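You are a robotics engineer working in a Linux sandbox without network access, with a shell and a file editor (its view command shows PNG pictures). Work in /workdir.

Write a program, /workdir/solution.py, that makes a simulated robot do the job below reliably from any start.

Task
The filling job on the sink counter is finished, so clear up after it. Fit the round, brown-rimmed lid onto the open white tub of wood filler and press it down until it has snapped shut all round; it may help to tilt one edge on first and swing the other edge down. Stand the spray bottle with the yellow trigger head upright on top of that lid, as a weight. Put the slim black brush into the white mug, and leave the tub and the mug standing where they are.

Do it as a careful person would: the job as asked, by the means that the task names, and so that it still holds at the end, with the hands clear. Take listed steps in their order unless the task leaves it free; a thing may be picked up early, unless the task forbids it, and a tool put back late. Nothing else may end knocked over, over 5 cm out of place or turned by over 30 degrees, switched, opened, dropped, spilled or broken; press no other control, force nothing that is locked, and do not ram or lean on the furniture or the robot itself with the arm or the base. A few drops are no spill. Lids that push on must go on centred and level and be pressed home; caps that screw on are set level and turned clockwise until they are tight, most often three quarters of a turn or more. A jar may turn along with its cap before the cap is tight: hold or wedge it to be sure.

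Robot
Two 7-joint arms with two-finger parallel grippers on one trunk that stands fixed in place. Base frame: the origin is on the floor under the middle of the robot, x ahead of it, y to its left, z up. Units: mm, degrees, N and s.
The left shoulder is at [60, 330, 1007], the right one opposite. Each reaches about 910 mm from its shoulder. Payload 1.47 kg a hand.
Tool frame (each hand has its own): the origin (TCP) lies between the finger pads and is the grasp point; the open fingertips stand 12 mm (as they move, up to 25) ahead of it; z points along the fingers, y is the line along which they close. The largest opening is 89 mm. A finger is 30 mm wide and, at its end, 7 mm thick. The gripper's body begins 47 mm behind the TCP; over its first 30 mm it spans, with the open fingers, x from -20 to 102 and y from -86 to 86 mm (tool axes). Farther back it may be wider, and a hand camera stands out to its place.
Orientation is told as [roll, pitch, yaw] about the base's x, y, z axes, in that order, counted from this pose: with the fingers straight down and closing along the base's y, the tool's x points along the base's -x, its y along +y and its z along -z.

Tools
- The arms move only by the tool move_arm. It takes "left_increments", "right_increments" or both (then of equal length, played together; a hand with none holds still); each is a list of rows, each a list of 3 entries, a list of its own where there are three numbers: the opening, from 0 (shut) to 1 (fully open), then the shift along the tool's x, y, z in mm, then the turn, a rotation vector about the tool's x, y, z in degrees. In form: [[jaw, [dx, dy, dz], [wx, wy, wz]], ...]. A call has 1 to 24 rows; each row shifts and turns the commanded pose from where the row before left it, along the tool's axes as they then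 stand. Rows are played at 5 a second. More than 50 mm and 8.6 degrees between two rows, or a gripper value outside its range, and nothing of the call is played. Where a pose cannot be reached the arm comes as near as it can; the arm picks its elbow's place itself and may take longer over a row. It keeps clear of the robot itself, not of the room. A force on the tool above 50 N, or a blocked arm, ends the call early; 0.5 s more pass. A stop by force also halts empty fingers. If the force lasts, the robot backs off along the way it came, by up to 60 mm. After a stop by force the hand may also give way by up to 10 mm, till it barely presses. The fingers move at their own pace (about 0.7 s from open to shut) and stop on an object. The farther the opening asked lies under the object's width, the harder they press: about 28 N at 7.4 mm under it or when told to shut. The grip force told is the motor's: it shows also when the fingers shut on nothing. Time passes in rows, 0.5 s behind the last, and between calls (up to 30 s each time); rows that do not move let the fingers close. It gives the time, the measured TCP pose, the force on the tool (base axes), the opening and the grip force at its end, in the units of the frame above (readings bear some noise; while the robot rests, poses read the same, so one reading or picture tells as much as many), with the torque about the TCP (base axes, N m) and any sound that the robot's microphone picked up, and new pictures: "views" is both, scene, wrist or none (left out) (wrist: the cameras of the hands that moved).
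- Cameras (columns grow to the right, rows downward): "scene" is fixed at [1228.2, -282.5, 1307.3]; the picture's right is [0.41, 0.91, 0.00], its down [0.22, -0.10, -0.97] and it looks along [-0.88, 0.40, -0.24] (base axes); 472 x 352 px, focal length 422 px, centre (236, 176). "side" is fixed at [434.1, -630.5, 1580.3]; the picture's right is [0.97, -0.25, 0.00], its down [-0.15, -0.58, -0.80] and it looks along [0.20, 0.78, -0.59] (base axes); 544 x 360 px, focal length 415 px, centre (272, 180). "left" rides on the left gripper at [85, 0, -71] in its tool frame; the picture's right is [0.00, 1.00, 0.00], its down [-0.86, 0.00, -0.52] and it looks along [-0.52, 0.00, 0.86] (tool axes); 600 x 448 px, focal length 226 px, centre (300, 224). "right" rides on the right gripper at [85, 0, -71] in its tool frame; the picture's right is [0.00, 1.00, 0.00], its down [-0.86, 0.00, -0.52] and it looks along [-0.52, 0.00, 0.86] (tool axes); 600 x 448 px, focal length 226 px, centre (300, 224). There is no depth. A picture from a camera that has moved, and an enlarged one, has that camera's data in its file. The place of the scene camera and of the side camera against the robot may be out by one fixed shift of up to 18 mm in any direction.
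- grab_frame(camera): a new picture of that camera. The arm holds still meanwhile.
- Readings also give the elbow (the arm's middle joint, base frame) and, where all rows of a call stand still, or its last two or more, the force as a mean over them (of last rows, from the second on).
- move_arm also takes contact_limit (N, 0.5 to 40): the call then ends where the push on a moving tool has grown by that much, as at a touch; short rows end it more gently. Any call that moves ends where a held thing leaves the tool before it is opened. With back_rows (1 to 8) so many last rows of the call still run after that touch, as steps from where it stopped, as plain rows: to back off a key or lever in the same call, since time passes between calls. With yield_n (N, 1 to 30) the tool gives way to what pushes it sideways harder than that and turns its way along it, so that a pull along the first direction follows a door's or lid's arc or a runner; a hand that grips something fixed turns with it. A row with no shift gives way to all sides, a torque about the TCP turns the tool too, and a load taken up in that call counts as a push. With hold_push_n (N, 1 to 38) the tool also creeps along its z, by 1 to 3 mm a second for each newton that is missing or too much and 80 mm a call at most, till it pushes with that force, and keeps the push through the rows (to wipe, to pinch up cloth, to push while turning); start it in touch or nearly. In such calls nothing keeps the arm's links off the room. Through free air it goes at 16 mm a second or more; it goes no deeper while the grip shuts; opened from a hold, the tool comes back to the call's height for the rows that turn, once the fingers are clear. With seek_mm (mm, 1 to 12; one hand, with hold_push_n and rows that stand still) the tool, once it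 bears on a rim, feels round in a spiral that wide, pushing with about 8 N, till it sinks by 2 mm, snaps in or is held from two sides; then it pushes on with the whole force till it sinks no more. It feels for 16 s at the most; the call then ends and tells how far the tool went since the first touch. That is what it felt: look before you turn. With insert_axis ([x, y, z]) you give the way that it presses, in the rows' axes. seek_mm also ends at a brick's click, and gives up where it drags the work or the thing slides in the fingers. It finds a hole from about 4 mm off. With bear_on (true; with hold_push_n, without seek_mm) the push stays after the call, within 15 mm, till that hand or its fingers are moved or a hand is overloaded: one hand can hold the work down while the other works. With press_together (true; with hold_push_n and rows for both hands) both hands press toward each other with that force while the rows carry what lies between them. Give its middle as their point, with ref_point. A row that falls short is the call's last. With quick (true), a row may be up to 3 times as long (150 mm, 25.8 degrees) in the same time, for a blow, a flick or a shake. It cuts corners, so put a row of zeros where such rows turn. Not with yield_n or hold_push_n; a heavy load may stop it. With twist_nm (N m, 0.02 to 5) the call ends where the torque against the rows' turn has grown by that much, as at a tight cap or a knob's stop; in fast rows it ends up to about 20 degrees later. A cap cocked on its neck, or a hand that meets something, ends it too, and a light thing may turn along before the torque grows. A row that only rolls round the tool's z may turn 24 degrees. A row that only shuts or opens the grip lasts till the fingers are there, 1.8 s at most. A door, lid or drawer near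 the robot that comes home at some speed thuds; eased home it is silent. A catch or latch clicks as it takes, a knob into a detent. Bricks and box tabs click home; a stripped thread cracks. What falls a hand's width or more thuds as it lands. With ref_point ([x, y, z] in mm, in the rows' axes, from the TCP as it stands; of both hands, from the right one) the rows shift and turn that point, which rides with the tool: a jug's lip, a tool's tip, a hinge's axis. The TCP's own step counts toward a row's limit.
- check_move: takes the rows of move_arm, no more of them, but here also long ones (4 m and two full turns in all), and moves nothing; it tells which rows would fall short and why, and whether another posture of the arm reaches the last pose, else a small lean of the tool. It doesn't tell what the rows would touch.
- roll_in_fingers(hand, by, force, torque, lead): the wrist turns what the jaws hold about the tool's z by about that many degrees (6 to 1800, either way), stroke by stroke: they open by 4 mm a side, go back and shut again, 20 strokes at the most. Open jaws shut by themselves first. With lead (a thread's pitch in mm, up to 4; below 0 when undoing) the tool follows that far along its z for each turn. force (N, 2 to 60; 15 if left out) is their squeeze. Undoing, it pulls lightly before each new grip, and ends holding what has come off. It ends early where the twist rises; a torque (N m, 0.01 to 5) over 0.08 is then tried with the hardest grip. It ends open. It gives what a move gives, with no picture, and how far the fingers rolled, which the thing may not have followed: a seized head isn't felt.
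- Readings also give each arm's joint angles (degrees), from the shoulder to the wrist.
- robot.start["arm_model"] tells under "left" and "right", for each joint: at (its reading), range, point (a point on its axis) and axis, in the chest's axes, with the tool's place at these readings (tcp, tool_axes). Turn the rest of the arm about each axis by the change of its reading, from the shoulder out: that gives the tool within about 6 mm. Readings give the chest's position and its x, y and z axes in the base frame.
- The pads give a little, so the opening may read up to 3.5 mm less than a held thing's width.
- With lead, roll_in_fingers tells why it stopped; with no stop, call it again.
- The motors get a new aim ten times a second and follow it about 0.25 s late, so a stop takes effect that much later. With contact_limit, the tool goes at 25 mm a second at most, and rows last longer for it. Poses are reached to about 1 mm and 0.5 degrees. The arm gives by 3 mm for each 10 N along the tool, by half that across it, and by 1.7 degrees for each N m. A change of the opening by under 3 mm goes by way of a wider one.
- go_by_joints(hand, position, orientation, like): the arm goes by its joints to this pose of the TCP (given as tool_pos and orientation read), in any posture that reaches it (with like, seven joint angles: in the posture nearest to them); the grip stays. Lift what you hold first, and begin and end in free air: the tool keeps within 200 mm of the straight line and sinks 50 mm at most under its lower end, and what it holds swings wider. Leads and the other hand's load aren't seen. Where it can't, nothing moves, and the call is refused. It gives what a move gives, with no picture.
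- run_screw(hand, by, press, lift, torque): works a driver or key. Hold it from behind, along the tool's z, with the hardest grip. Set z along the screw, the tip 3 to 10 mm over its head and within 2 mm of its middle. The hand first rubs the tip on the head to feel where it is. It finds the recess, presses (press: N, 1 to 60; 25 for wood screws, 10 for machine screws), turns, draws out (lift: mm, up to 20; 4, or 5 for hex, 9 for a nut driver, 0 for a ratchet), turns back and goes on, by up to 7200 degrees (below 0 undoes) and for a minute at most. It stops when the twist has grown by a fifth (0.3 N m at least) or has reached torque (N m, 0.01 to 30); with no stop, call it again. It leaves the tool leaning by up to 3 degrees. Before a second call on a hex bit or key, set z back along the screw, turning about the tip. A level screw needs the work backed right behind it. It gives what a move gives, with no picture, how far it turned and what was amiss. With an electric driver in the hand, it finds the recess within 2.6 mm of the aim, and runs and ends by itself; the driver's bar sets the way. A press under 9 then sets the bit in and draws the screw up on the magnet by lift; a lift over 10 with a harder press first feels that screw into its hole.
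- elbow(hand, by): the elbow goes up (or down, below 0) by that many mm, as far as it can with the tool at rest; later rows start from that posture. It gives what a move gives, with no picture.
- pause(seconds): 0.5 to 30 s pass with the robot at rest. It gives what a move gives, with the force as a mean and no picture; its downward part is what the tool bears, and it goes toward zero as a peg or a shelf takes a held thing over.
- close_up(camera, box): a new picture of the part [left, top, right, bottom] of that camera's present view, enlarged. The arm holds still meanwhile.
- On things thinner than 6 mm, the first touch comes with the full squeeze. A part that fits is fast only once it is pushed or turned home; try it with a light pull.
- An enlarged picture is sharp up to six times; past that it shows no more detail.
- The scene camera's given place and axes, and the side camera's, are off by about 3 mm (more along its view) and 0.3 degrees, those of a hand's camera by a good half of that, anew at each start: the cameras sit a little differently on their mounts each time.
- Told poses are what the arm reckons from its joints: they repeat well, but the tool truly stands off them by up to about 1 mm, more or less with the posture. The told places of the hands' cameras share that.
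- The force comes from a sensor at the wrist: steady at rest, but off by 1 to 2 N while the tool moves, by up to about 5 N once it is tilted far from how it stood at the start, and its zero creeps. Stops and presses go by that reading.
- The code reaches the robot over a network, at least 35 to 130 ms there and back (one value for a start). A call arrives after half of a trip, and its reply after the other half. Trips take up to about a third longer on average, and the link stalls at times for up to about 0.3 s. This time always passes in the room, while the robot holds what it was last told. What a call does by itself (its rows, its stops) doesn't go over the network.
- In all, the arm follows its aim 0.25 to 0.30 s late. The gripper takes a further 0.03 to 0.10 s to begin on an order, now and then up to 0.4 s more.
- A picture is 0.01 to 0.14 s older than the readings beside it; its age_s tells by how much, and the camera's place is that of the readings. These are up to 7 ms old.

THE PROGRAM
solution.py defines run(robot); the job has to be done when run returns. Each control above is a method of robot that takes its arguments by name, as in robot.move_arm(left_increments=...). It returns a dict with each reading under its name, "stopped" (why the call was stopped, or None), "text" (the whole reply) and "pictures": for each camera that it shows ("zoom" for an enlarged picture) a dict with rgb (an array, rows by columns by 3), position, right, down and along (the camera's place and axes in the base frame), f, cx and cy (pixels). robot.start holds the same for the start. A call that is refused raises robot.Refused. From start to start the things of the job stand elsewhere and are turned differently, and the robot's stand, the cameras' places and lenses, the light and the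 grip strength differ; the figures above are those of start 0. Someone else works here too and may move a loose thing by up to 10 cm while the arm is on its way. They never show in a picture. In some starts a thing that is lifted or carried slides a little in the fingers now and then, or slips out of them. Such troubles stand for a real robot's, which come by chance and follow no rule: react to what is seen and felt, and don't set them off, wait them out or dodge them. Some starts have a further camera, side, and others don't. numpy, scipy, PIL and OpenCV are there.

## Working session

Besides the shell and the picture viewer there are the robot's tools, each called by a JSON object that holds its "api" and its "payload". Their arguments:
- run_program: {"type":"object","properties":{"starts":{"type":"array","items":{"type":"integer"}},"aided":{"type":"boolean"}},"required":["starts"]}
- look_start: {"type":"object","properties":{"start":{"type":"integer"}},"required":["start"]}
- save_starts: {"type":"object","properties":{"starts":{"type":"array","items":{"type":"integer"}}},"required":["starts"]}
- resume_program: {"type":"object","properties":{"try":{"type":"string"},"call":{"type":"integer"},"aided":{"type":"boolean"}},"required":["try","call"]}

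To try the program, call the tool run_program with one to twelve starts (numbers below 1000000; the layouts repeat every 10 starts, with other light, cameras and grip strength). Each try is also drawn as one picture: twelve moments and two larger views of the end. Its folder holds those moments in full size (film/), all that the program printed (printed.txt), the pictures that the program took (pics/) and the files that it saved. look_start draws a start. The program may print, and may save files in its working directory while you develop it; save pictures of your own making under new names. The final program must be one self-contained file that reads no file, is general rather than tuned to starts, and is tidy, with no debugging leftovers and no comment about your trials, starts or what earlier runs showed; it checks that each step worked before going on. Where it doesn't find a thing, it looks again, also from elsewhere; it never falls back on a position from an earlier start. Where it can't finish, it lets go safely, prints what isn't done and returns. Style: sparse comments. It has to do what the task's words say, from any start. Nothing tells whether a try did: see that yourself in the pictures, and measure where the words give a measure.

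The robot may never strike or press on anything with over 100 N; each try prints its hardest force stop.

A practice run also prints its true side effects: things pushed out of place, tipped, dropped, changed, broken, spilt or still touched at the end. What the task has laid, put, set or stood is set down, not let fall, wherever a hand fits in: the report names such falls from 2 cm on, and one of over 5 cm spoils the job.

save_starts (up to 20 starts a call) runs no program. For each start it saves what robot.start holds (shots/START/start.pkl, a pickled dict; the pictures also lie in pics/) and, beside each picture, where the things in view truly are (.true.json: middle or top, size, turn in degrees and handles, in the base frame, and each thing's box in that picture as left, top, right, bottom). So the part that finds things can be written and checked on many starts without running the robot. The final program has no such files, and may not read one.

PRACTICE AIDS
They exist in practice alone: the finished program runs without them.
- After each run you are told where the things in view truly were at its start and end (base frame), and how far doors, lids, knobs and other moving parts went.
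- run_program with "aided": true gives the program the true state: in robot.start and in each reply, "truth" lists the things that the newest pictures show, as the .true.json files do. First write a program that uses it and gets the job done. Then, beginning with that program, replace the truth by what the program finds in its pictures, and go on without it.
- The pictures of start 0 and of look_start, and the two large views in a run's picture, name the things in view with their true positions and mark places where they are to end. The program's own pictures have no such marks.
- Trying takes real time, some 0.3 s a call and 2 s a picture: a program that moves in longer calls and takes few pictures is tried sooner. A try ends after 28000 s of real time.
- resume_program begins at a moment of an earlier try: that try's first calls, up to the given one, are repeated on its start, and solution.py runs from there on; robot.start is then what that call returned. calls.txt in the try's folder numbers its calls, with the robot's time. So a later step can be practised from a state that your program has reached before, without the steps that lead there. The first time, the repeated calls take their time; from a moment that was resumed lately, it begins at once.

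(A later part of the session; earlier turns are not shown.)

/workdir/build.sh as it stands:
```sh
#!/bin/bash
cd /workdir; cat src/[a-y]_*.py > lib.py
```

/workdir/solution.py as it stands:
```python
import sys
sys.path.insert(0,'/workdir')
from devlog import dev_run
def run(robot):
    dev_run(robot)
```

```bash
cd /workdir; for r in runs/090_*; do echo "== $r"; grep -E "heft|  true|lowered|slid" $r/log.txt | sed 's/\(\.[0-9]\)[0-9]\{3,\}/\1/g' | awk '/  true/{printf " %s",$0; next}{printf "\n%s",$0}' | sed 's/  */ /g' | cut -c1-130; echo; done
```

```text
== runs/090_start134

>> 250s #217 heft [-0.2 0.8 -5.8] [11.3 6.4 -0. ] 5.9 50.4 31 true [2.7 1. 0.2] 0
>> 252s #220 heft [-0.3 0.5 -5.8] [13.1 8.2 -0. ] 6.0 50.4 31 true [3.2 0.4 0.5] 0
>> 255s #223 heft [-0. 0.5 -5.9] [13.6 9.6 -0. ] 6.0 50.4 31 true [ 3.3 1. -0.2] 0
>> 258s #226 heft [-0.3 0.2 -5.8] [13. 7.9 -0. ] 6.0 50.4 29 true [3.1 1. 0.2] 1
>> 260s #229 heft [-0.2 0.7 -6. ] [12.4 6.7 -0. ] 5.9 50.4 28 true [2.9 1.5 0.1] 0
>> 263s #232 heft [-0. 0.4 -5.8] [11. 5.7 -0. ] 5.9 50.4 26 true [2.1 1.5 0. ] 0
>> 271s #239 lowered 12.5
>> 272s #240 heft [ 0.6 0.5 -0.7] [-115.3 -58.5 -0. ] 1.1 49.2 26 true [ 3.1 1.5 -3.7] 0
>> 276s #247 heft [-0.5 0.6 -0.3] [-147.1 -70.7 0. ] -0.0 75.6 26 true [ 2.9 2.5 -3.7] 0

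== runs/090_start141

>> 316s #241 heft [ 0.1 0. -5.7] [ 4.9 12.6 -0. ] 5.9 48.0 58 true [-0.3 3.1 -1.4] 0
>> 319s #244 heft [-0.3 0.3 -6. ] [ 5.7 10.5 -0. ] 5.9 48.0 58 true [ 0.5 2.4 -2.1] 0
>> 322s #247 heft [ 0.2 -0.4 -5.8] [ 6.1 9.6 -0. ] 5.8 48.0 57 true [ 0.3 2.3 -1.8] 0
>> 325s #250 heft [ 0.5 -0. -6.3] [ 4.5 8.5 -0. ] 5.8 48.0 56 true [ 0.7 2.6 -2. ] 0
>> 328s #253 heft [ 0.2 -0.4 -5.8] [ 5.5 8.1 -0. ] 5.8 48.0 55 true [ 1.2 2.8 -1.9] 0
>> 332s #256 heft [ 0.3 -0.5 -5.9] [ 4.9 8.8 -0. ] 5.8 48.0 54 true [ 1.4 2.4 -2. ] 0
>> 340s #262 lowered 10.9
>> 341s #263 heft [1.2 0.1 2.6] [-130.7 -180. 0. ] -2.0 48.0 54 true [ 1. 2.5 -1.6] 0
>> 346s #269 heft [ 0. -0.7 -0.1] [ -96.2 -132.2 0. ] -0.0 75.6 54 true [ 1.5 2.5 -1.6] 0

== runs/090_start152

>> 279s #226 heft [ 0.1 0. -5.6] [ 8.3 3.6 -0. ] 5.8 48.4 30 true [ 0.5 0.5 -0.2] 0
>> 282s #229 heft [ 0. -0. -6.] [ 8.8 3.7 -0. ] 5.8 48.4 30 true [1.1 1.4 0.2] 1
>> 284s #232 heft [ 0.1 -1. -6.1] [12.1 3.4 -0. ] 5.9 48.4 24 true [ 0.7 1.4 -0.1] 0
>> 287s #235 heft [ 0.4 -1.4 -6.3] [11.5 3.5 -0. ] 5.9 48.4 17 true [ 0.1 1.2 -0.1] 0
>> 290s #238 heft [ 0.4 -2.2 -6.8] [10.8 1.7 -0. ] 5.8 48.4 10 true [ 0.9 0.5 -0.1] 0
>> 293s #241 heft [ 0.7 -2.6 -7. ] [13.3 1.6 -0. ] 5.9 48.4 3 true [ 0.7 0.4 -0.8] 1
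>> 302s #248 lowered 13.3
>> 303s #249 heft [ 1.4 -2.8 -2.3] [-121.9 7.5 -0. ] 1.3 47.6 3 true [ 0.9 1.1 -3.9] 1
>> 307s #256 heft [ 0.6 -3. -1.1] [-158.7 -8.5 0. ] 0.1 75.9 3 true [ 1.7 2.2 -3.9] 0

== runs/090_start157

>> 280s #239 heft [-0.1 0.3 -5.6] [ 4.8 8.7 -0. ] 5.8 49.9 54 true [0.4 0.7 0.2] 0
>> 283s #242 heft [ 0.1 -0. -5.7] [ 4.6 10.9 -0. ] 5.8 49.9 54 true [0.1 0.1 0. ] 0
>> 285s #245 heft [-0.1 0.1 -5.7] [ 4.6 9.1 -0. ] 5.8 49.9 53 true [-0. -0. -0.3] 0
>> 288s #248 heft [-0. 0. -5.5] [ 5. 8.3 -0. ] 5.8 49.9 54 true [ 0.8 0.5 -0.3] 1
>> 291s #251 heft [-0.3 0.2 -5.4] [ 5.2 11.5 -0. ] 5.9 49.9 55 true [ 0.2 0.6 -0.5] 1
>> 294s #254 heft [-0.1 -0. -5.7] [ 4.4 9.2 -0. ] 5.8 49.9 56 true [0.4 0.4 0.4] 1
>> 303s #261 lowered 9.3
>> 304s #262 heft [ 0.5 0.5 -0.6] [ -70.2 -109.8 -0. ] 1.0 49.9 56 true [ 0.1 0.1 -0.3] 1
>> 309s #269 heft [-0.3 0.2 0.2] [ -87.9 -133.7 -0. ] 0.0 75.7 56 true [0.6 1.1 0.9] 0

== runs/090_start158

>> 249s #224 heft [-0.2 0.2 -5.9] [ 4. 15.5 -0. ] 6.0 50.0 71 true [ 2.6 2.2 -0.4] 0
>> 252s #227 heft [-0.2 -0. -6. ] [ 4.8 16.3 -0. ] 6.0 50.0 71 true [ 2.8 2.3 -0.6] 0
>> 255s #230 heft [-0.3 -0.2 -6. ] [ 3.3 16.4 -0. ] 6.0 50.0 72 true [ 3. 2.3 -0.5] 0
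>> 258s #233 heft [-0.1 -0. -5.8] [ 3.8 18.5 -0. ] 6.1 49.7 74 true [ 2.5 2.7 -0.9] 0
>> 260s #236 heft [ 0. 0.1 -5.8] [ 2.2 14.9 -0. ] 6.0 49.7 74 true [ 2.2 2. -0.6] 0
>> 263s #239 heft [ 0.1 0. -5.9] [ 3.2 17.6 -0. ] 6.1 49.7 75 true [ 1.2 2.2 -0.9] 0
>> 271s #246 lowered 9.4
>> 273s #247 heft [ 0.1 -0.6 -1.4] [ -30.3 -113.5 -0. ] 1.5 49.7 75 true [ 1.8 1.5 -0.6] 0
>> 276s #254 heft [-0.1 0.1 0. ] [ -43.5 -152.8 0. ] 0.1 76.3 75 true [ 1.8 1.5 -0.7] 0

== runs/090_start160

>> 247s #229 heft [-0.1 -0.3 -5.7] [ 6.6 7.2 -0. ] 5.8 49.5 57 true [ 0.5 0.5 -0.1] 1
>> 249s #232 heft [-0.2 -0.1 -5.7] [ 4.8 9. -0. ] 5.8 49.5 57 true [0.7 0.6 0.3] 1
>> 252s #235 heft [-0. -0.1 -5.6] [ 7. 8.5 -0. ] 5.8 49.5 57 true [-0.2 0.7 -0.1] 1
>> 255s #238 heft [-0.1 -0. -5.6] [ 6.5 10.5 -0. ] 5.9 49.5 58 true [ 0.6 0.7 -0.2] 0
>> 258s #241 heft [-0.3 -0. -5.7] [ 5.7 9.3 -0. ] 5.8 49.5 58 true [0.9 0.9 0.5] 1
>> 260s #244 heft [-0.3 -0.3 -5.8] [ 2.9 8.2 -0. ] 5.7 49.5 59 true [ 0.2 0.3 -0.4] 1
>> 269s #251 lowered 9.1
>> 270s #252 heft [0.7 0.7 2.8] [-132.2 -180.2 0. ] -2.0 49.5 60 true [-0.2 0.7 0.1] 0
>> 274s #259 heft [-0.1 -0.2 0.4] [ -82. -139.5 -0. ] 0.0 76.4 60 true [0.8 0.1 0. ] 0
```

```bash
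cd /workdir && grep -n "BOTTLE_WEIGHT\|load.weight\|\.weight" src/*.py && cat final.sh && wc -l src/*.py
```

```text
src/e_ways.py:11:BOTTLE_WEIGHT = 5.5  # N
src/g_job.py:302:        print("heft", force, lever / bottle.weight - reach, lever @ reach / (reach @ reach), arm.opening, round(azimuth(reach)))  #dbg
src/g_job.py:303:        return lever / bottle.weight - reach, lever @ reach / (reach @ reach)
src/g_job.py:318:            if self.heft(arm, arm.load)[1] < arm.load.weight / 2:
src/g_job.py:343:        if length(swing) > 28 and borne > arm.load.weight / 2:
src/g_job.py:370:        arm.load.weight = BOTTLE_WEIGHT
#!/bin/bash
cd /workdir; ./build.sh; grep -v '#dbg' lib.py > solution.py
python - <<'P'
import ast,re,collections
s=open('/workdir/solution.py').read(); t=ast.parse(s)
words=collections.Counter(re.findall(r'[A-Za-z_]\w*',s))
for n in ast.walk(t):
    if isinstance(n,(ast.FunctionDef,ast.ClassDef)) and words[n.name]<2 and n.name!='run': print('unused',n.name)
    if isinstance(n,ast.Name) and isinstance(n.ctx,ast.Store) and words[n.id]<2: print('unused',n.id)
    if isinstance(n,ast.Attribute) and isinstance(n.ctx,ast.Store) and words[n.attr]<2: print('unused attr',n.attr)
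    if isinstance(n,ast.FunctionDef):
        st={m.id for m in ast.walk(n) if isinstance(m,ast.Name) and isinstance(m.ctx,ast.Store)}|{a.arg for a in n.args.args}
        ld={m.id for m in ast.walk(n) if isinstance(m,ast.Name) and isinstance(m.ctx,ast.Load)}
        for v in st-ld-{'_','self'}: print('unused local',n.name,v)
print(len(s.splitlines()),'lines; longest',max(map(len,s.splitlines())),'; >125:',sum(len(l)>125 for l in s.splitlines()))
P
   198 src/a_geom.py
    99 src/b_room.py
   310 src/c_vision.py
    85 src/c_zcounter.py
   313 src/d_motion.py
   227 src/e_ways.py
   282 src/f_eyes.py
   541 src/g_job.py
    17 src/h_run.py
  2072 total
```

```bash
cd /workdir && cat src/g_job.py
```

```text
# ---------------------------------------------------------------- the job

class Job:
    def __init__(self, robot):
        self.room, self.mishaps = Room(), (Failed, robot.Refused)
        self.things = self.room.things
        self.arms = [Arm(robot, self.room, hand) for hand in HANDS]
        self.arms[0].other, self.arms[1].other = self.arms[::-1]
        self.eyes = Eyes(robot, self.room, self.arms)
        self.waiting = {}
        self.top_felt = False

    def busy(self, arms):
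        return [arm for arm in arms if length(arm.pos - self.waiting.get(arm.hand, np.zeros(3))) > 5]

    def glance(self, arm, bearing):
        for way in best_ways(glance_ways(arm, bearing), 15, from_here=True)[:1]:
            arm.play([way.stops[1].pose], 30, 8)

    def survey(self):
        """Look about until the counter and the things on it are found."""
        for i, bearings in enumerate(((-55, 35), (10, -25), (-90, 70), (-25, 5))):
            for arm, bearing in zip(self.arms, bearings):
                self.glance(arm, bearing)
            self.eyes.gather(HANDS)
            if i > 0 and self.eyes.survey():
                break
        else:
            raise Failed("the lid, the tub, the mug and the bottle are not all to be seen")
        self.withdraw()
        self.eyes.gather(HANDS)
        self.eyes.place_counter()
        self.eyes.look_over()
        self.eyes.find("brush")

    def withdraw(self):
        """Send the free arms to where they are out of the way and watch the counter."""
        middle = at(np.mean(list(self.things.values()), 0), self.room.counter.top + 40)
        for arm in self.busy(arm for arm in self.arms if not arm.load):
            begin(watch_ways(arm, middle), "a place to wait", 25)
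            self.waiting[arm.hand] = arm.pos

    def start(self, ways, what, need=6.0):
        """Begin the best way; an arm that is at work goes on if it does nearly as well."""
        own = [way for way in ways if [way.arm] == self.busy(self.arms)]
        if own:
            try:
                return begin(own, what, need, least=45)
            except Failed:
                pass
        self.withdraw()
        return begin(ways, what, need)

    def locate(self, name):
        """Where the thing is now; looks from other places if it is not seen from here."""
        if not self.eyes.find(name):
            self.withdraw()
            if not self.eyes.find(name, everywhere=True) and not self.look_round(lambda: self.eyes.find(name, everywhere=True)):
                raise Lost(f"the {name} is nowhere to be seen")
        return self.things[name]

    def look_round(self, found):
        """Look at the counter from further places until found() says so."""
        counter, seen = self.room.counter, False
        for v, arm in itertools.product((300, 480, 120), [arm for arm in self.arms if not arm.load]):
            try:
                begin(watch_ways(arm, counter.corner + counter.axes @ [-80, v, 0], (360, 440, 520)), "a place to look from", 25)
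            except Failed:
                continue
            seen = found()
            self.withdraw()
            if seen:
                break
        return seen

    def drift(self, name):
        """How far the thing stands from where it was last seen."""
        before = self.things[name]
        return self.locate(name) - before

    def has_moved(self, name, tolerance=8.0):
        """Whether the thing is seen elsewhere; a hand that hides it does not count as that."""
        before = self.things[name]
        if self.eyes.find(name) and length((self.things[name] - before)[:2]) > tolerance:
            return True
        self.things[name] = before
        return False

    # The lid

    def pinch_spot(self):
        """A place at the front edge that the lid can slide to and be pinched at."""
        counter, lid = self.room.counter, self.things["lid"]
        best = (-np.inf, None)
        for along in (0, 40, -40, 80, -80, 120, 160, -120, 200, 250):
            spot = lid + counter.edge * along + counter.inward * (LID_INSET - counter.inset(lid))
            path = np.linspace(lid, spot, 12) + UP * 5
            gaps = np.min([self.room.thing_distance(name, path) for name in self.things if name != "lid"]
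                          + [counter.SINK_U - counter.local(path)[:, 0]], 0) - LID_R
            if not LID_R < (spot - counter.corner) @ counter.edge < counter.EDGE_LENGTH - LID_R:
                continue
            self.things["lid"] = spot
            ways = best_ways(lid_ways(self.arms, self.room, spot), 3)
            self.things["lid"] = lid
            if ways:
                worth = ways[0].worth - 0.05 * abs(along) + 2 * min(0, gaps.min() - min(gaps[0], 8))
                best = max(best, (worth, spot), key=lambda pair: pair[0])
            if best[0] > 45:
                break
        if best[1] is None:
            raise Failed("there is no place at the counter's edge where the lid can be pinched")
        return best[1]

    def touch(self, way, spot, above=8.0, below=6.0):
        """Feel with the fingertips for the surface at the spot; gives its height."""
        arm = way.arm
        arm.move((spot + way.offset + UP * above, arm.aim[1]), step=15)
        if not arm.feel(-UP * (above + below)):
            arm.shift(UP * 45)
            raise Failed("the fingertips met nothing")
        return arm.pos[2] - way.offset[2]

    def slide_lid(self):
        """Slide the lid until its rim overhangs the counter's edge."""
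        counter = self.room.counter
        spot, way = self.pinch_spot(), None
        for _ in range(10):
            lid = self.things["lid"]
            if abs(counter.inset(lid) - LID_INSET) < 3 and abs((spot - lid) @ counter.edge) < 20:
                return
            finger = UP * (1.5 if self.room.upturned else LID_H) + counter.inward * 12
            if not way:
                way = self.start(fingertip_ways(self.arms, [lid + finger, spot + finger], ["lid", "counter"]), "the lid")
                if length(self.drift("lid")) > 15:
                    raise Failed("the lid was moved")
            height = self.touch(way, self.things["lid"] + finger, *(() if self.top_felt else (18, 14)))
            if self.has_moved("lid"):
                way.arm.shift(UP * 50)
                raise Failed("the lid was moved")
            if not self.top_felt:
                self.room.set_top(height - finger[2] + 0.3)
                self.eyes.place_counter()
                self.top_felt, counter = True, self.room.counter
                spot = at(spot + counter.inward * (LID_INSET - counter.inset(spot)), counter.top)
            way.arm.shift(-UP * 5.5)
            way.arm.shift(at(spot - self.things["lid"], 0), step=6)
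            way.arm.shift(UP * 50)
            self.things["lid"] = spot
            if length(self.drift("lid")) > 40:
                way = None
        raise Failed("the lid would not slide to the counter's edge")

    def lay_lid_back(self, arm, pos, rot):
        """Stand the held lid's far edge where it lay and let the near edge down on the lower finger."""
        lid, ahead, high = arm.load, rot[:, 2], self.room.counter.top + TUB_H + CARRY
        lean, arc = np.clip(lid.droop, 0, 68), []
        for share in np.linspace(1, 0, 7):
            rim = pos + rot @ PINCH + ahead * LID_R - turn(np.cross(UP, ahead), lean * share) @ ahead * 2 * LID_R
            tipped = turn(np.cross(UP, ahead), (lean - lid.droop) * share) @ rot
            arc.append((rim - tipped @ (lid.middle * share + PINCH * (1 - share) - [0, 0, LID_R]), tipped))
        arm.move((at(arm.aim[0], high), arm.aim[1]), (at(arc[0][0], high), rot), (arc[0][0] + UP * 25, arc[0][1]), step=15, degrees=4)
        arm.feel(-UP * 32, 3.0, 3.0)
        arm.release(24)
        arm.move(*arc[1:], step=4)
        arm.shift(-ahead * 50, step=8)

    def take_lid(self):
        """Pinch the overhanging rim and bring the lid high over the tub."""
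        way = self.start(lid_ways(self.arms, self.room, self.things["lid"]), "the lid's rim", 3)
        arm, (before, pinch, lift, *carry, _, _) = way.arm, way.stops
        if self.has_moved("lid", 6):
            raise Failed("the lid was moved")
        if not arm.play([pinch.pose], 6, 5, contact_limit=6) or self.has_moved("lid", 6):
            arm.move(before.pose, step=10)
            raise Failed("the lid did not come between the fingers")
        lift.load.middle, lift.load.droop = PINCH, 0.0
        arm.take(lift.load, 6, 13, lambda: self.lay_lid_back(arm, *way.back))
        arm.move(lift.pose, step=8)
        arm.move(*[stop.pose for stop in carry], step=20)
        return arm

    def hook_lid(self, arm):
        """Hook the held lid's far edge on the tub, swing the near edge down and let go."""
        lid, (start, rot) = arm.load, arm.aim

        def hooked(tilt, over, high):
            return hooked_pose(self.things["tub"], rot, lid.middle, lid.droop, tilt, over, high)

        for _ in range(8):
            over_tub = self.eyes.held_lid(arm)
            if lid.droop > STEEPEST:
                raise Failed("the lid has swung down in the fingers")
            hover, tilt = hooked(0, 0, max(HOVER, 16 + 2 * LID_R * math.sin(math.radians(lid.droop)))), max(20, lid.droop)
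            if over_tub and length(hover[0] - arm.aim[0]) > 8:
                arm.move(hover, step=15)
                continue
            if over_tub:
                droop = lid.droop
                arm.move(hooked(tilt, 12, 20), step=10, degrees=4)
                arm.move(hooked(tilt, 12, -3), hooked(20, 12, -3), hooked(20, 7, -1), step=3)
                arm.move(hooked(20, -2, 0.5), step=1.5)
                arm.move(hooked(HOOKED, -1, 0.5), step=2, degrees=1.5)
                if self.eyes.held_lid(arm) and length((hooked(HOOKED, -1, 0.5)[0] - arm.aim[0])[:2]) < 8:
                    if lid.droop < droop - 1.5:
                        arm.move(hooked(HOOKED, 5, 0.5), hooked(HOOKED, -1.5, 0.5), step=1.5, degrees=1.5)
                    break
                arm.shift(UP * 35, step=10)
            arm.move((at(arm.aim[0], start[2]), rot), step=15, degrees=5)
            self.locate("tub")
            arm.move(hooked(0, 0, CARRY), step=20)
        else:
            raise Failed("the lid could not be lined up with the tub")
        arm.shift(UP * 2)
        arm.release(17)
        self.things["lid"] = self.things["tub"] + UP * (SEATED_H - LID_H)
        arm.shift(-arm.aim[1][:, 2] * 35, step=3)
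        arm.shift(-rot[:, 2] * 25 + UP * 30)

    def nudge_lid(self, low):
        """Push in the side of the lid that hangs over the tub's rim."""
        far = max(2, (self.things["lid"] - self.things["tub"]) @ low) + 4
        way = self.start(nudge_ways(self.arms, self.things["lid"], low, far), "the lid's low side")
        if not self.has_moved("lid"):
            way.arm.move(way.stops[1].pose, step=10)
            way.arm.play([way.stops[2].pose], 2, 5, contact_limit=8)
            way.arm.move(way.stops[1].pose, way.stops[0].pose, step=10)
        self.locate("lid")

    def press(self, way, spot, force=24.0, above=4.0):
        """Press on the spot in one go, with a little over this force; gives its height under it."""
        arm = way.arm
        arm.move((spot + way.offset + UP * above, arm.aim[1]), step=15)
        rest, depth = arm.force[2], above + force / 2.5
        for _ in range(6):
            if not arm.play([(arm.aim[0] - UP * depth, arm.aim[1])], 2.5, 5) or arm.force[2] - rest > force:
                break
            depth = np.clip((force + rest - arm.force[2]) / 1.5, 3, 6)
        height = arm.pos[2] - way.offset[2]
        arm.move((at(arm.aim[0], arm.pos[2] + 8), arm.aim[1]), step=8)
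        return height

    def feel_slope(self, way, middle):
        """How much higher the lid's rim is on one side than on the other, as a level vector towards the low side."""
        heights = []
        for spot in ring(middle, 44, 4):
            way.arm.move((at(way.arm.aim[0], middle[2] + way.offset[2] + 14), way.arm.aim[1]))
            heights.append(self.touch(way, spot, 14, 12))
        way.arm.shift(UP * 18)
        print("rim", np.array(heights) - self.room.counter.top)  #dbg
        return np.array([heights[2] - heights[0], heights[3] - heights[1], 0])

    def press_lid(self):
        """Centre the lid on the tub and press it until it has snapped shut all round."""
        top = self.room.counter.top
        for attempt in range(6):
            middle = self.things["lid"] + UP * LID_H
            way = self.start(fingertip_ways(self.arms, [middle, *ring(middle, 44, 4)], ["lid", "tub"]), "the lid on the tub")
            drift = self.drift("lid")
            if self.things["lid"][2] < top + TUB_H / 2:
                raise Failed("the lid has come off the tub")
            if length(drift) > 15:
                continue
            if self.room.low_side is not None and length((self.things["lid"] - self.things["tub"])[:2]) > 4 and attempt < 4:
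                self.nudge_lid(self.room.low_side)
                continue
            middle = at(middle + drift, top + SEATED_H)
            middle[2] = self.press(way, middle, 19, 12) + 1
            print("middle", middle[2] - top, self.room.sound)  #dbg
            slope = np.zeros(3) if self.room.sound == "snap" else self.feel_slope(way, middle)
            if length(slope) > 1.4 and attempt < 4:
                way.arm.shift(UP * 30)
                self.nudge_lid(unit(slope))
                continue
            heights = [self.press(way, spot) - top for spot in (middle, *ring(middle, 44, 4))]
            way.arm.shift(UP * 35)
            print("pressed", np.array(heights), self.room.sound)  #dbg
            highest = {"snap": SHUT_H + 4.0, None: SHUT_H - 1.5, "pop": -np.inf}[self.room.sound]
            if max(heights) < highest and np.ptp(heights) < 2:
                self.things["lid"] = at(self.things["lid"], top + SHUT_H - LID_H)
                self.things["tub"] = at(self.things["lid"], top)
                return
        raise Failed("the lid has not snapped shut")

    def close_tub(self):
        if self.locate("lid")[2] < self.room.counter.top + TUB_H / 2:
            self.locate("tub")
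            self.slide_lid()
            self.hook_lid(self.take_lid())
        self.press_lid()

    # The bottle

    def heft(self, arm, bottle):
        """How far from plumb the bottle's weight hangs, and how many newtons the fingers bear.

        Both are told by the moment, as the force's zero shifts when the hand turns.
        """
        force, moment = (arm.weigh() - bottle.tare) @ arm.rot.T
        lever, reach = np.cross(moment, UP), at(arm.rot[:, 2], 0) * (SENSOR + NECK_AHEAD)
        print("heft", force, lever / bottle.weight - reach, lever @ reach / (reach @ reach), arm.opening, round(azimuth(reach)))  #dbg
        return lever / bottle.weight - reach, lever @ reach / (reach @ reach)

    def bear(self, arm, pose):
        """Carry the bottle to the pose, and feel on the way whether it still hangs as it was taken."""
        for part in between(arm.aim, pose, 90, 40):
            arm.move(part, step=20, degrees=4)
            if length(self.heft(arm, arm.load)[0]) > 25 or arm.opening < arm.held_width - 5:
                raise Failed("the bottle has slid in the fingers")

    def lower_bottle(self, arm, lowest):
        """Lower the hand, to this height at most, until it no longer bears the bottle; tells whether it came to that."""
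        for _ in range(6):
            arm.feel(UP * (lowest - arm.aim[0][2]), 4.0, 3.0)
            arm.shift(-UP * 1.5)
            print("lowered", arm.pos[2] - lowest)  #dbg
            if self.heft(arm, arm.load)[1] < arm.load.weight / 2:
                return True
            if arm.aim[0][2] < lowest:
                break
        return False

    def leave_bottle(self, arm, level):
        """Let go of the bottle that stands at this level; the fingers first sink from under its head if it has slid."""
        bottle, slid = arm.load, arm.pos[2] - level - NECK_H
        arm.load = None
        for opening in np.linspace(arm.opening, 76, max(1, round(slid / 9)) + 1)[1:]:
            arm.asked = opening
            arm.shift(-UP * (slid / round(slid / 9) if slid > 9 else 0), step=3)
        for _ in range(3):
            borne = self.heft(arm, bottle)[1]
            if abs(borne) < 2.5:
                break
            arm.shift(-UP * math.copysign(6, borne), step=3)
        arm.shift(-unit(at(arm.aim[1][:, 2], 0)) * 85, step=10)

    def stand_bottle_back(self, arm, foot, grasp, clear, rise):
        """Stand the held bottle plumb near where it was taken, by way of the stops that it came by."""
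        (pos, rot), height = clear.pose, arm.aim[0][2]
        swing, borne = self.heft(arm, arm.load)
        swing = rot @ arm.rot.T @ swing
        if length(swing) > 28 and borne > arm.load.weight / 2:
            rot = turn(np.cross(UP, swing), min(25, math.degrees(length(swing) / 170))) @ rot
        places = [at(rise.pose[0], height), pos] if height > pos[2] + 5 else [at(pos, height)]
        arm.move(*[(place, rot) for place in places], step=20, degrees=4)
        for _ in range(3):
            self.lower_bottle(arm, grasp.pose[0][2] - 8)
            if arm.pos[2] < grasp.pose[0][2] + BOTTLE_GAP:
                break
            arm.shift(UP * 12, step=6)  # its foot has met a ledge
            arm.shift(-self.room.counter.axes[:, 1] * 18, step=6)
        self.things["bottle"] = foot + at(arm.aim[0] - grasp.pose[0], 0)
        self.leave_bottle(arm, foot[2])

    def take_bottle(self, goal):
        way = self.start(bottle_ways(self.arms, self.room, goal), "the bottle", 4)
        arm, (before, grasp, lift, clear, rise, *_) = way.arm, way.stops
        drift, foot = self.drift("bottle"), self.things["bottle"]
        if length(drift) > 10:
            raise Failed("the bottle was moved")
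        for stop in (before, grasp, lift, clear, rise):
            stop.pose = (stop.pose[0] + drift, stop.pose[1])
        arm.move(before.pose)
        for pose in between(before.pose, grasp.pose, 30, 5):
            if not arm.play([pose], 10, 5, contact_limit=4) or self.has_moved("bottle"):
                arm.move(before.pose, step=10)
                raise Failed("the bottle did not come between the fingers")
        arm.take(lift.load, NECK_WIDTH - 8, NECK_WIDTH + 6, lambda: self.stand_bottle_back(arm, foot, grasp, clear, rise))
        arm.load.weight = BOTTLE_WEIGHT
        arm.move(lift.pose, step=5)
        self.bear(arm, clear.pose)
        self.bear(arm, rise.pose)
        return way

    def stand_bottle(self):
        self.withdraw()
        goal = self.locate("lid") + UP * LID_H
        if length(self.locate("bottle") - goal) < CENTRED:
            return
        if self.room.sound == "pop" and self.things["bottle"][2] < goal[2] - 20:
            self.close_tub()
            return self.stand_bottle()
        self.eyes.find("mug")
        way = self.take_bottle(goal)
        arm, above = way.arm, way.stops[-3]
        for _ in range(3):
            drift = at(self.things["lid"] - goal, 0)
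            self.bear(arm, (above.pose[0] + drift, above.pose[1]))
            if self.has_moved("lid"):
                continue
            if self.lower_bottle(arm, above.pose[0][2] - BOTTLE_GAP - 8) and not self.has_moved("lid", 12):
                break
            arm.move((above.pose[0] + drift, above.pose[1]), step=10)
        else:
            raise Failed("the bottle did not come to stand on the lid")
        print("down", arm.pos - way.stops[-2].pose[0])  #dbg
        self.things["bottle"] = goal + drift
        self.leave_bottle(arm, goal[2])
        self.withdraw()
        if length(self.locate("lid") + UP * LID_H - self.locate("bottle")) > CENTRED:
            raise Failed("the bottle does not stand on the middle of the lid")

    # The brush

    def brush_way(self, straight=True):
        """The best way to pinch the brush among those that let it go into the mug, or None."""
        mug, best, worth = self.things["mug"], None, -np.inf
        for pick in best_ways(brush_pick_ways(self.arms, self.room), 5, enough=30)[:40]:
            if worth > pick.worth - 20:
                break
            ways = brush_carry_ways(pick.arm, mug, pick.load, pick.stops) if straight else brush_drop_ways(pick.arm, mug, pick.load)
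            for way in best_ways(ways, 5, enough=1)[:1]:
                if way.worth - pick.cost > worth:
                    best, worth = Way(pick.arm, way.stops if straight else pick.stops, grip=pick.grip), way.worth - pick.cost
        return best

    def lay_brush(self, arm, above, down):
        """Lay the held brush on the counter, with the hand going from the stop above to the place down."""
        if length(arm.aim[0] - above.pose[0]) > 1:
            begin([Way(arm, [above])], "a place for the brush", 0)
        arm.feel(down - above.pose[0] - UP * 4, 3.0, 3.0)
        arm.release(BRUSH_GAP)
        arm.shift((above.pose[0] - down) * 2.5, step=10)

    def take_brush(self, way):
        way = begin([way], "the brush", 5)
        arm, axis = way.arm, self.room.brush_axis
        if length(self.drift("brush")) > 10 or axis @ self.room.brush_axis < 0.98:
            raise Failed("the brush was moved")
        pos, rot = brush_grip(self.room, *way.grip)
        back = way.stops[0].pose[0] - way.stops[1].pose[0]
        load = brush_load(self.room, way.grip[0], (pos, rot))
        above = Stop(pos + back * 0.45, rot, 10, ["counter"], load)
        if arm.play([above.pose], 6, 5, contact_limit=5) and not self.has_moved("brush"):
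            if arm.play([(pos + UP * 5, rot)], 5, 5, contact_limit=5) and arm.feel(-UP * 8):
                arm.shift(UP * 1.0)
            if arm.pos[2] < pos[2] + 4 and not self.has_moved("brush"):
                print("brush", way.grip, arm.hand, arm.pos - pos)  #dbg
                arm.take(load, 4, 13, lambda: self.lay_brush(arm, above, pos))
                del self.things["brush"]
                arm.move(above.pose, step=10)
                return arm
        arm.move((pos + back, rot), step=12)
        raise Failed("the brush did not come between the fingers")

    def drag_brush(self):
        """Drag a brush that lies awkwardly out into the open."""
        drags = (best_ways(brush_drag_ways(self.room, touch), 4, enough=1)
                 for touch in best_ways(brush_touch_ways(self.arms, self.room), 4)[:10])
        way = begin(next(filter(None, drags), []), "the brush", 4)
        arm, drift = way.arm, self.drift("brush")
        if length(drift) > 8:
            raise Failed("the brush was moved")
        self.touch(way, way.stops[1].pose[0] - way.offset + drift, 18, 16)
        print("drag", way.by, arm.pos - way.stops[1].pose[0], arm.rot[:, 2])  #dbg
        arm.shift(-UP * 3)
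        arm.play([(arm.aim[0] + way.by, arm.aim[1])], 5, 5, contact_limit=12)
        arm.shift(UP * 45)
        self.withdraw()

    def carry_brush(self, arm):
        """Bring the held brush over the mug; gives the stops over it, in it and away from it."""
        mug, here = self.things["mug"], Stop(*arm.aim, 10, ["counter", "mug", "tub", "wall"], arm.load)
        for way in best_ways(brush_carry_ways(arm, mug, arm.load, [here]), 3, from_here=True)[:1]:
            arm.move(*[stop.pose for stop in way.stops[1:4]], step=20, degrees=6)
            return way.stops[3:]
        arm.shift(UP * 30)
        return begin(brush_drop_ways(arm, mug, arm.load), "the mug").stops

    def stow_brush(self):
        self.withdraw()
        self.locate("mug")
        if "brush" not in self.things and self.eyes.brush_in_mug():
            return
        if self.room.handle is None:
            self.eyes.find_handle()
        for straight in (True, True, False):
            self.locate("brush")
            way = self.brush_way(straight)
            if way:
                break
            self.drag_brush()
        else:
            raise Failed("there is no way to bring the brush into the mug")
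        arm = self.take_brush(way)
        for attempt in range(7):
            above, (pos, rot), (away, _) = (stop.pose for stop in self.carry_brush(arm))
            swing, drift = self.eyes.held_brush(arm), self.drift("mug")
            if swing > 4 or length(drift) > 12:
                continue
            arm.move((above[0] + drift, rot))
            met = arm.feel(pos + drift - UP * 8 - arm.aim[0], 2.0, 4)
            print("in mug", met, arm.pos - pos - drift, arm.opening)  #dbg
            if met and arm.pos[2] < pos[2] + 6 + 2 * attempt and not self.has_moved("mug", 15):
                break
            arm.move((above[0] + drift, rot), step=10)
        else:
            raise Failed("the brush did not go into the mug")
        arm.shift(UP * 2)
        arm.release(22)
        arm.shift(away - pos, step=8)
        self.withdraw()
        self.locate("mug")
        if not self.eyes.brush_in_mug() and not self.look_round(self.eyes.brush_in_mug):
            raise Failed("the brush is not seen in the mug")

    # Mishaps

    def recover(self):
        """Set down what is held, where it was taken or else where it is, bring the arms back and look about."""
        for attempt in range(4):
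            try:
                for arm in self.arms:
                    if arm.load and attempt < 2:
                        arm.load.put_back()
                    elif arm.load:
                        arm.feel(-UP * 300, 4.0, 4.0)
                        arm.release(arm.opening + 25)
                        arm.shift(-arm.aim[1][:, 2] * 60)
                self.withdraw()
                return self.eyes.look_over()
            except self.mishaps as trouble:
                print(trouble)

    def persist(self, step, patience=8):
        """Do the step, beginning anew after each mishap; tells whether it got done."""
        met, self.room.variety = [], 0
        while patience > 0:
            try:
                step()
                return True
            except self.mishaps as trouble:
                print(trouble)
                self.room.variety = 10 * met.count(str(trouble))
                if self.room.variety:
                    self.waiting.clear()
                met.append(str(trouble))
                patience -= 4 if isinstance(trouble, Lost) else 1
                self.recover()
        return False
```

```bash
cd /workdir && cat src/e_ways.py src/h_run.py
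```

```text
# ---------------------------------------------------------------- ways to do the steps

LID_INSET = 18.0  # how far the lid's middle stays on the counter while its rim overhangs
PINCH = np.array([0.0, 0.0, LID_R + 25 - 20])  # the lid's middle in the hand that pinches its rim
CARRY, HOVER = 120.0, 55.0  # the lid's height over the tub on the way there, and while the two are lined up
HOOKED = 12.0  # the lid's tilt on the tub when the fingers let go
STEEPEST = 42.0  # the most that the lid may droop in the fingers and still be hooked on
NECK_H, NECK_WIDTH, NECK_AHEAD = 184.0, 49.0, 10.0
BOTTLE_WEIGHT = 5.5  # N
BOTTLE_GAP = 85.0  # the carried bottle's height over the lid; it may slide this far before its head catches
CENTRED = 16.0  # the bottle's foot is wholly on the lid within this of its middle
BRUSH_GAP = 26.0
BRUSH_GRIPS = ((1, 136, 0), (1, 118, 4), (-1, BRUSH_L - BRUSH_HEAD - 4, 15))  # the head goes in first where it can


def facing(arm, point):
    """The level direction from the arm's shoulder to the point."""
    return unit(at(point - arm.chain.shoulder, 0))


def tip_offset(rot, opening=0.0):
    """From a spot on a level surface to the TCP, when the fingertips stand on it."""
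    reach = tip_reach(opening)
    corners = np.array([[x, y * (opening / 2 + 7), reach] for x in (-15, 15) for y in (-1, 1)]) @ rot.T
    return -corners[corners[:, 2] < corners[:, 2].min() + 2].mean(0) * [1, 1, 0] - UP * corners[:, 2].min()


def camera_pose(eye, target, roll=0.0):
    """The tool pose that puts its camera at eye, with the target in the free part of the picture."""
    along = unit(target - eye)
    right = turn(along, roll) @ unit(np.cross(UP, along))
    along = turn(right, -12) @ along
    rot = np.array([right, np.cross(along, right), along]).T @ CAMERA_AXES
    rot = Rotation.from_matrix(rot).as_matrix()
    return eye - rot @ CAMERA_PLACE, rot


def fingertip_ways(arms, spots, touch, lift=45.0):
    """Ways to come down on the first spot with shut fingers and pass over the others."""
    ways = []
    for arm, lean, yaw in itertools.product(arms, (0, 15, 30), range(-90, 91, 30)):
        out = facing(arm, spots[0])
        rot = turn(np.cross(UP, out), -lean) @ turn(UP, azimuth(out) + yaw) @ TOOL_DOWN
        offset = tip_offset(rot)
        stops = [Stop(spots[0] + offset + UP * lift, rot, 0)] + [Stop(spot + offset, rot, 0, touch) for spot in spots]
        stops.append(Stop(spots[-1] + offset + UP * lift, rot, 0, touch))
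        ways.append(Way(arm, stops, 0.3 * lean + 0.03 * abs(yaw), offset=offset))
    return ways


def hooked_pose(tub, rot, middle, droop, tilt, over, high):
    """The hand's pose with the lid tilted and its far edge at the tub's far rim.

    middle is where the lid's middle would be in the tool frame without its droop about the pinched rim.
    """
    ahead, across = rot[:, 2], np.cross(UP, rot[:, 2])
    rim = tub + ahead * (TUB_R + over) + UP * (TUB_H + high) - turn(across, tilt) @ ahead * (TUB_R + LID_R)
    tipped = turn(across, max(tilt - droop, 0))
    return rim - tipped @ (rot @ middle - ahead * LID_R), tipped @ rot


def lid_ways(arms, room, lid):
    """Ways to pinch the overhanging rim of a lid at this place, roll it over if it is upturned, and hook it on the tub."""
    counter, tub, ways = room.counter, room.things["tub"], []
    rolls = ((90, 180), (-90, 180)) if room.upturned else ((0,),)
    for arm, side, slant, swing, roll in itertools.product(arms, (-1, 1), range(-28, 29, 7), (0, -25, 25), rolls):
        ahead = turn(UP, slant) @ counter.inward
        rot = tool_axes(ahead, np.cross(UP, ahead) * side)
        pos = lid + UP * (LID_H / 2 + 0.5) - rot @ PINCH
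        load = Load("lid", np.vstack([ring(lid, LID_R), ring(lid + UP * LID_H, LID_R)]), (pos, rot))
        end = turn(UP, swing) @ turn(ahead, roll[-1]) @ rot
        above = hooked_pose(tub, end, PINCH, 0, 0, 0, CARRY)
        high = at(pos + counter.inward * 50, above[0][2])
        stops = [Stop(pos - ahead * 50, rot, 30, ["lid"]), Stop(pos, rot, 30, ["lid"]),
                 Stop(pos + UP * 25, rot, 10, ["counter"], load),
                 *[Stop(high, turn(ahead, angle) @ rot, 10, (), load) for angle in dict.fromkeys((0, *roll))],
                 Stop(*above, 10, (), load), Stop(*hooked_pose(tub, end, PINCH, 0, 20, 12, 0), 10, ["tub"], load),
                 Stop(*hooked_pose(tub, end, PINCH, 0, HOOKED, -55, 12), 17, ["tub", "lid"])]
        hidden = max(0, min(unit(tub + UP * (TUB_H + CARRY) - eye) @ end[:, 2] for eye in room.cameras) - 0.8)
        ways.append(Way(arm, stops, 0.15 * abs(slant) + 0.1 * abs(swing) + 200 * hidden, back=(pos, turn(ahead, roll[-1]) @ rot)))
    return ways


def nudge_ways(arms, lid, out, far):
    """Ways to push the lid's rim so far in from the side out, with the flank of the shut fingers."""
    ways = []
    for arm, lean, roll, side in itertools.product(arms, (0, 15, 30, 45), range(-30, 31, 15), (1, -1)):
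        rot = turn(out, roll) @ turn(np.cross(UP, out), -lean) @ tool_axes(-UP, out * side)
        pos = lid + UP * 4 + out * (LID_R + lean / 15) + rot @ [15 * side, 0, -15]
        stops = [Stop(pos + out * 12 + UP * 45, rot, 0), Stop(pos + out * 12, rot, 0, ["lid", "tub"]),
                 Stop(pos - out * far, rot, 0, ["lid", "tub"])]
        ways.append(Way(arm, stops, 0.5 * lean + 0.1 * abs(roll)))
    return ways


def bottle_ways(arms, room, goal):
    """Ways to take the bottle by its neck, best with its head across the fingers, and stand it on the goal."""
    foot, ways = room.things["bottle"], []
    points = np.vstack([ring(foot + UP * h, BOTTLE_R, 8) for h in (0, 75, 150, 260)])
    aside = max(np.vstack([ring(np.zeros(3), 12), ring(np.zeros(3), 30)]), key=lambda by: min(
        room.distance(points + by + UP * 15, ("bottle", "counter")).min(), 20) - 0.05 * length(foot + by - goal) - 0.2 * length(by))
    for arm, slant, dip, swing in itertools.product(arms, range(-60, 61, 15), (0, 15), range(-60, 61, 20)):
        level = turn(UP, slant) @ facing(arm, foot)
        ahead = turn(np.cross(UP, level), dip) @ level
        rot = tool_axes(ahead, UP)
        pos = foot + UP * NECK_H - ahead * NECK_AHEAD
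        load = Load("bottle", points, (pos, rot))
        spin = turn(UP, azimuth(facing(arm, goal)) + swing - azimuth(level))
        end, high = goal + spin @ (pos - foot), max(goal[2] - foot[2], 0) + BOTTLE_GAP
        top = pos + UP * high + aside
        top -= level * np.clip(length(top - ahead * 250 - arm.chain.shoulder) - 570, 0, 60)  # so the arm is not stretched
        stops = [Stop(pos - level * 85, rot, 76), Stop(pos, rot, 76, ["bottle"]),
                 Stop(pos + UP * 15 + aside, rot, 48, ["counter", "wall", "lid", "tub", "mug", "brush"], load),
                 Stop(pos + UP * min(high, 100) + aside, rot, 48, (), load), Stop(top, rot, 48, (), load),
                 Stop(end + UP * BOTTLE_GAP, spin @ rot, 48, (), load), Stop(end, spin @ rot, 48, ["lid", "tub"], load),
                 Stop(end - spin @ level * 85, spin @ rot, 76, ["bottle"])]
        ways.append(Way(arm, stops, 0.1 * dip + 0.06 * angle_between(spin, np.eye(3)) + 25 * (level @ room.trigger) ** 4))
    return ways


def brush_grip(room, end, grip, lean, roll, side):
    """The pose that pinches the brush no farther than grip mm from the end that goes in first."""
    axis = room.brush_axis * end
    rot = turn(axis, roll) @ turn(np.cross(UP, axis), -lean) @ tool_axes(-UP, axis * side)
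    spot = at(room.things["brush"] + axis * (BRUSH_L / 2 - grip + 10 * math.tan(math.radians(lean))), room.counter.top + 1)
    corner = np.array([-15 * side, 0, tip_reach(BRUSH_GAP)])
    return spot + UP * (BRUSH_GAP / 2 + 7) * abs(rot[2, 1]) - rot @ corner, rot


def brush_load(room, end, pose):
    """The brush in the hand; its first point is the end that goes in first."""
    return Load("brush", room.things["brush"] + np.linspace(0.5, -0.5, 7)[:, None] * room.brush_axis * end * BRUSH_L, pose)


def brush_pick_ways(arms, room):
    """Ways to pinch the brush and lift it; a grip is the end that goes first, how far from it, and a cost."""
    ways = []
    for arm, (end, grip, cost), lean, roll, side in itertools.product(arms, BRUSH_GRIPS, range(0, 61, 15), (-6, 0, 6), (1, -1)):
        pos, rot = brush_grip(room, end, grip, lean, roll, side)
        load = brush_load(room, end, (pos, rot))
        back = unit(UP - rot[:, 2])
        stops = [Stop(pos + back * 55, rot, BRUSH_GAP), Stop(pos, rot, BRUSH_GAP, ["brush", "counter"]),
                 Stop(pos + back * 25, rot, 10, ["counter", "mug", "tub", "wall"], load)]
        cost += 0.15 * abs(lean - 15) + 2 * abs(roll)
        ways.append(Way(arm, stops, cost, grip=(end, grip, lean, roll, side), load=load))
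    return ways


def brush_touch_ways(arms, room):
    """Ways to set the shut fingertips on the brush, best with their edge across it."""
    axis, ways = unit(at(room.brush_axis, 0)), []
    leans = [(0, 0), *itertools.product((15, 30, 45), (0, 90, 180, 270))]
    for arm, along, (lean, bearing), yaw in itertools.product(arms, (-60, -35, 0, 30, 55), leans, (0, 90, 180, 270)):
        level = turn(UP, bearing) @ axis
        rot = turn(np.cross(UP, level), -lean) @ tool_axes(-UP, turn(UP, yaw) @ level)
        pos = room.things["brush"] + room.brush_axis * along + UP * BRUSH_R + tip_offset(rot)
        stops = [Stop(pos + UP * 45, rot, 0), Stop(pos, rot, 0, ["brush", "counter"])]
        cost = 0.15 * lean + 0.1 * abs(along + 10) + 12 * (bearing % 180 > 0) + 10 * arm.random.random()
        ways.append(Way(arm, stops, cost, offset=tip_offset(rot)))
    return ways


def brush_drag_ways(room, touch):
    """Ways to make the touch a little behind the brush's ridge and drag it into the open."""
    (pos, rot), across, ways = touch.stops[1].pose, unit(np.cross(UP, room.brush_axis)), []
    points = room.things["brush"] + np.linspace(-0.5, 0.5, 7)[:, None] * room.brush_axis * BRUSH_L
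    for far, bearing in itertools.product((50, 90, 130), range(0, 360, 30)):
        by = heading(azimuth(room.brush_axis) + bearing) * far
        gaps = room.distance(np.linspace(points, points + by, 12), ("brush", "counter")).min(1)
        free = min(gaps[-1], 2 * room.counter.margin(points + by).min(), 90)
        onward = room.thing_distance("tub", np.linspace(points[3] + by, room.things["mug"], 9)).min()
        if free > 20 and gaps.min() > min(gaps[0], 10) - 3:
            first = pos - across * 6 * (across @ unit(by))
            stops = [Stop(first + shift, rot, 0, ["brush", "counter"]) for shift in (UP * 45, 0, by, by + UP * 45)]
            ways.append(Way(touch.arm, stops, 0.05 * far - 0.5 * (free + min(onward, 60)), by=by, offset=touch.offset))
    return ways


def brush_drop_ways(arm, mug, load):
    """Ways to lower the held brush aslant until its end is on the mug's floor."""
    tip, axis, ways = load.points[0], unit(load.points[0] - load.points[-1]), []
    for bearing, roll in itertools.product(range(0, 360, 30), range(0, 360, 45)):
        level = heading(bearing)
        slanted = turn(np.cross(UP, level), 66) @ level
        rot = tool_axes(slanted, turn(slanted, roll) @ -level) @ tool_axes(axis, UP).T
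        if rot[2, 2] > 0.1 or rot[:, 2] @ facing(arm, mug) < -0.3:
            continue
        pos = mug + level * 14 + UP * 7 - rot @ tip
        stops = [Stop(pos + UP * (MUG_H + 25) - level * 20, rot, 10, (), load), Stop(pos, rot, 10, ["mug", "counter"], load),
                 Stop(pos - rot[:, 2] * 45 + UP * 15, rot, 22, ["mug", "brush"])]
        ways.append(Way(arm, stops, 0.04 * min(roll, 360 - roll)))
    return ways


def brush_carry_ways(arm, mug, load, lead):
    """Ways to go on from the stops in lead straight to the mug, with the brush over the counter, and into it."""
    (pos, rot), tip, ways = lead[-1].pose, load.points[0], []
    away = at(pos + rot @ tip - mug, 0)
    beside = mug + away * min(1, 85 / length(away)) + UP * (MUG_H + 22)
    rise = Stop(pos + UP * max(0, mug[2] + (70 if length(away) > 90 else MUG_H + 10) - (pos + rot @ tip)[2]), rot, 10, ["mug"], load)
    for way in brush_drop_ways(arm, mug, load):
        turns = [rot] + [pose[1] for pose in between((pos, rot), (pos, way.stops[0].pose[1]), 1, 10)]
        for via in (turns[len(turns) // 2], turns[-1]):
            ways.append(Way(arm, lead + [rise, Stop(beside - via @ tip, via, 10, (), load)] + way.stops, way.cost + 0.8 * len(turns)))
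    return ways


def watch_ways(arm, target, distances=(150, 220, 290), heights=(380, 450)):
    """Places near the arm's shoulder from which its camera sees the target, and above it between the open fingers."""
    out, ways = facing(arm, target), []
    aside = np.cross(UP, out) * (1 if arm.hand == "left" else -1)
    for reach, wide, high in itertools.product(distances, (-140, -70, 0, 70), heights):
        eye = at(arm.chain.shoulder + out * reach + aside * wide, target[2] + high)
        ways.append(Way(arm, [Stop(*camera_pose(eye, target), MAX_OPENING)], -0.08 * wide + 0.02 * reach, elbow_out=True))
    return ways


def glance_ways(arm, bearing):
    """Ways to turn the hand about where it is, so that its camera looks down along the bearing."""
    eye, ways = arm.pos + arm.rot @ CAMERA_PLACE, []
    for short, roll, rise in itertools.product((0, 0.25, 0.5), (0, -20, 20), (0, 50)):
        place = at(eye, max(eye[2], arm.chain.shoulder[2] + 320 + rise))
        pose = camera_pose(place, place + heading(bearing * (1 - short)) - UP * 0.85, roll)
        ways.append(Way(arm, [Stop(arm.pos, arm.rot, arm.asked), Stop(*pose, arm.asked)], 60 * short + 0.3 * abs(roll)))
    return ways


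def run(robot):
    job = Job(robot)
    try:
        job.survey()
    except job.mishaps as trouble:
        print(f"Nothing is done: {trouble}.")
        return
    shut = job.persist(job.close_tub)
    weighted = shut and job.persist(job.stand_bottle)
    stowed = job.persist(job.stow_brush)
    weighted = weighted and job.persist(job.stand_bottle)  # only looks, if the bottle still stands there
    shut = shut and job.room.sound != "pop"
    for done, what in ((shut, "shutting the tub"), (weighted, "standing the bottle on the lid"),
                       (stowed, "putting the brush into the mug")):
        print(f"{'Done' if done else 'Not done'}: {what}.")
```

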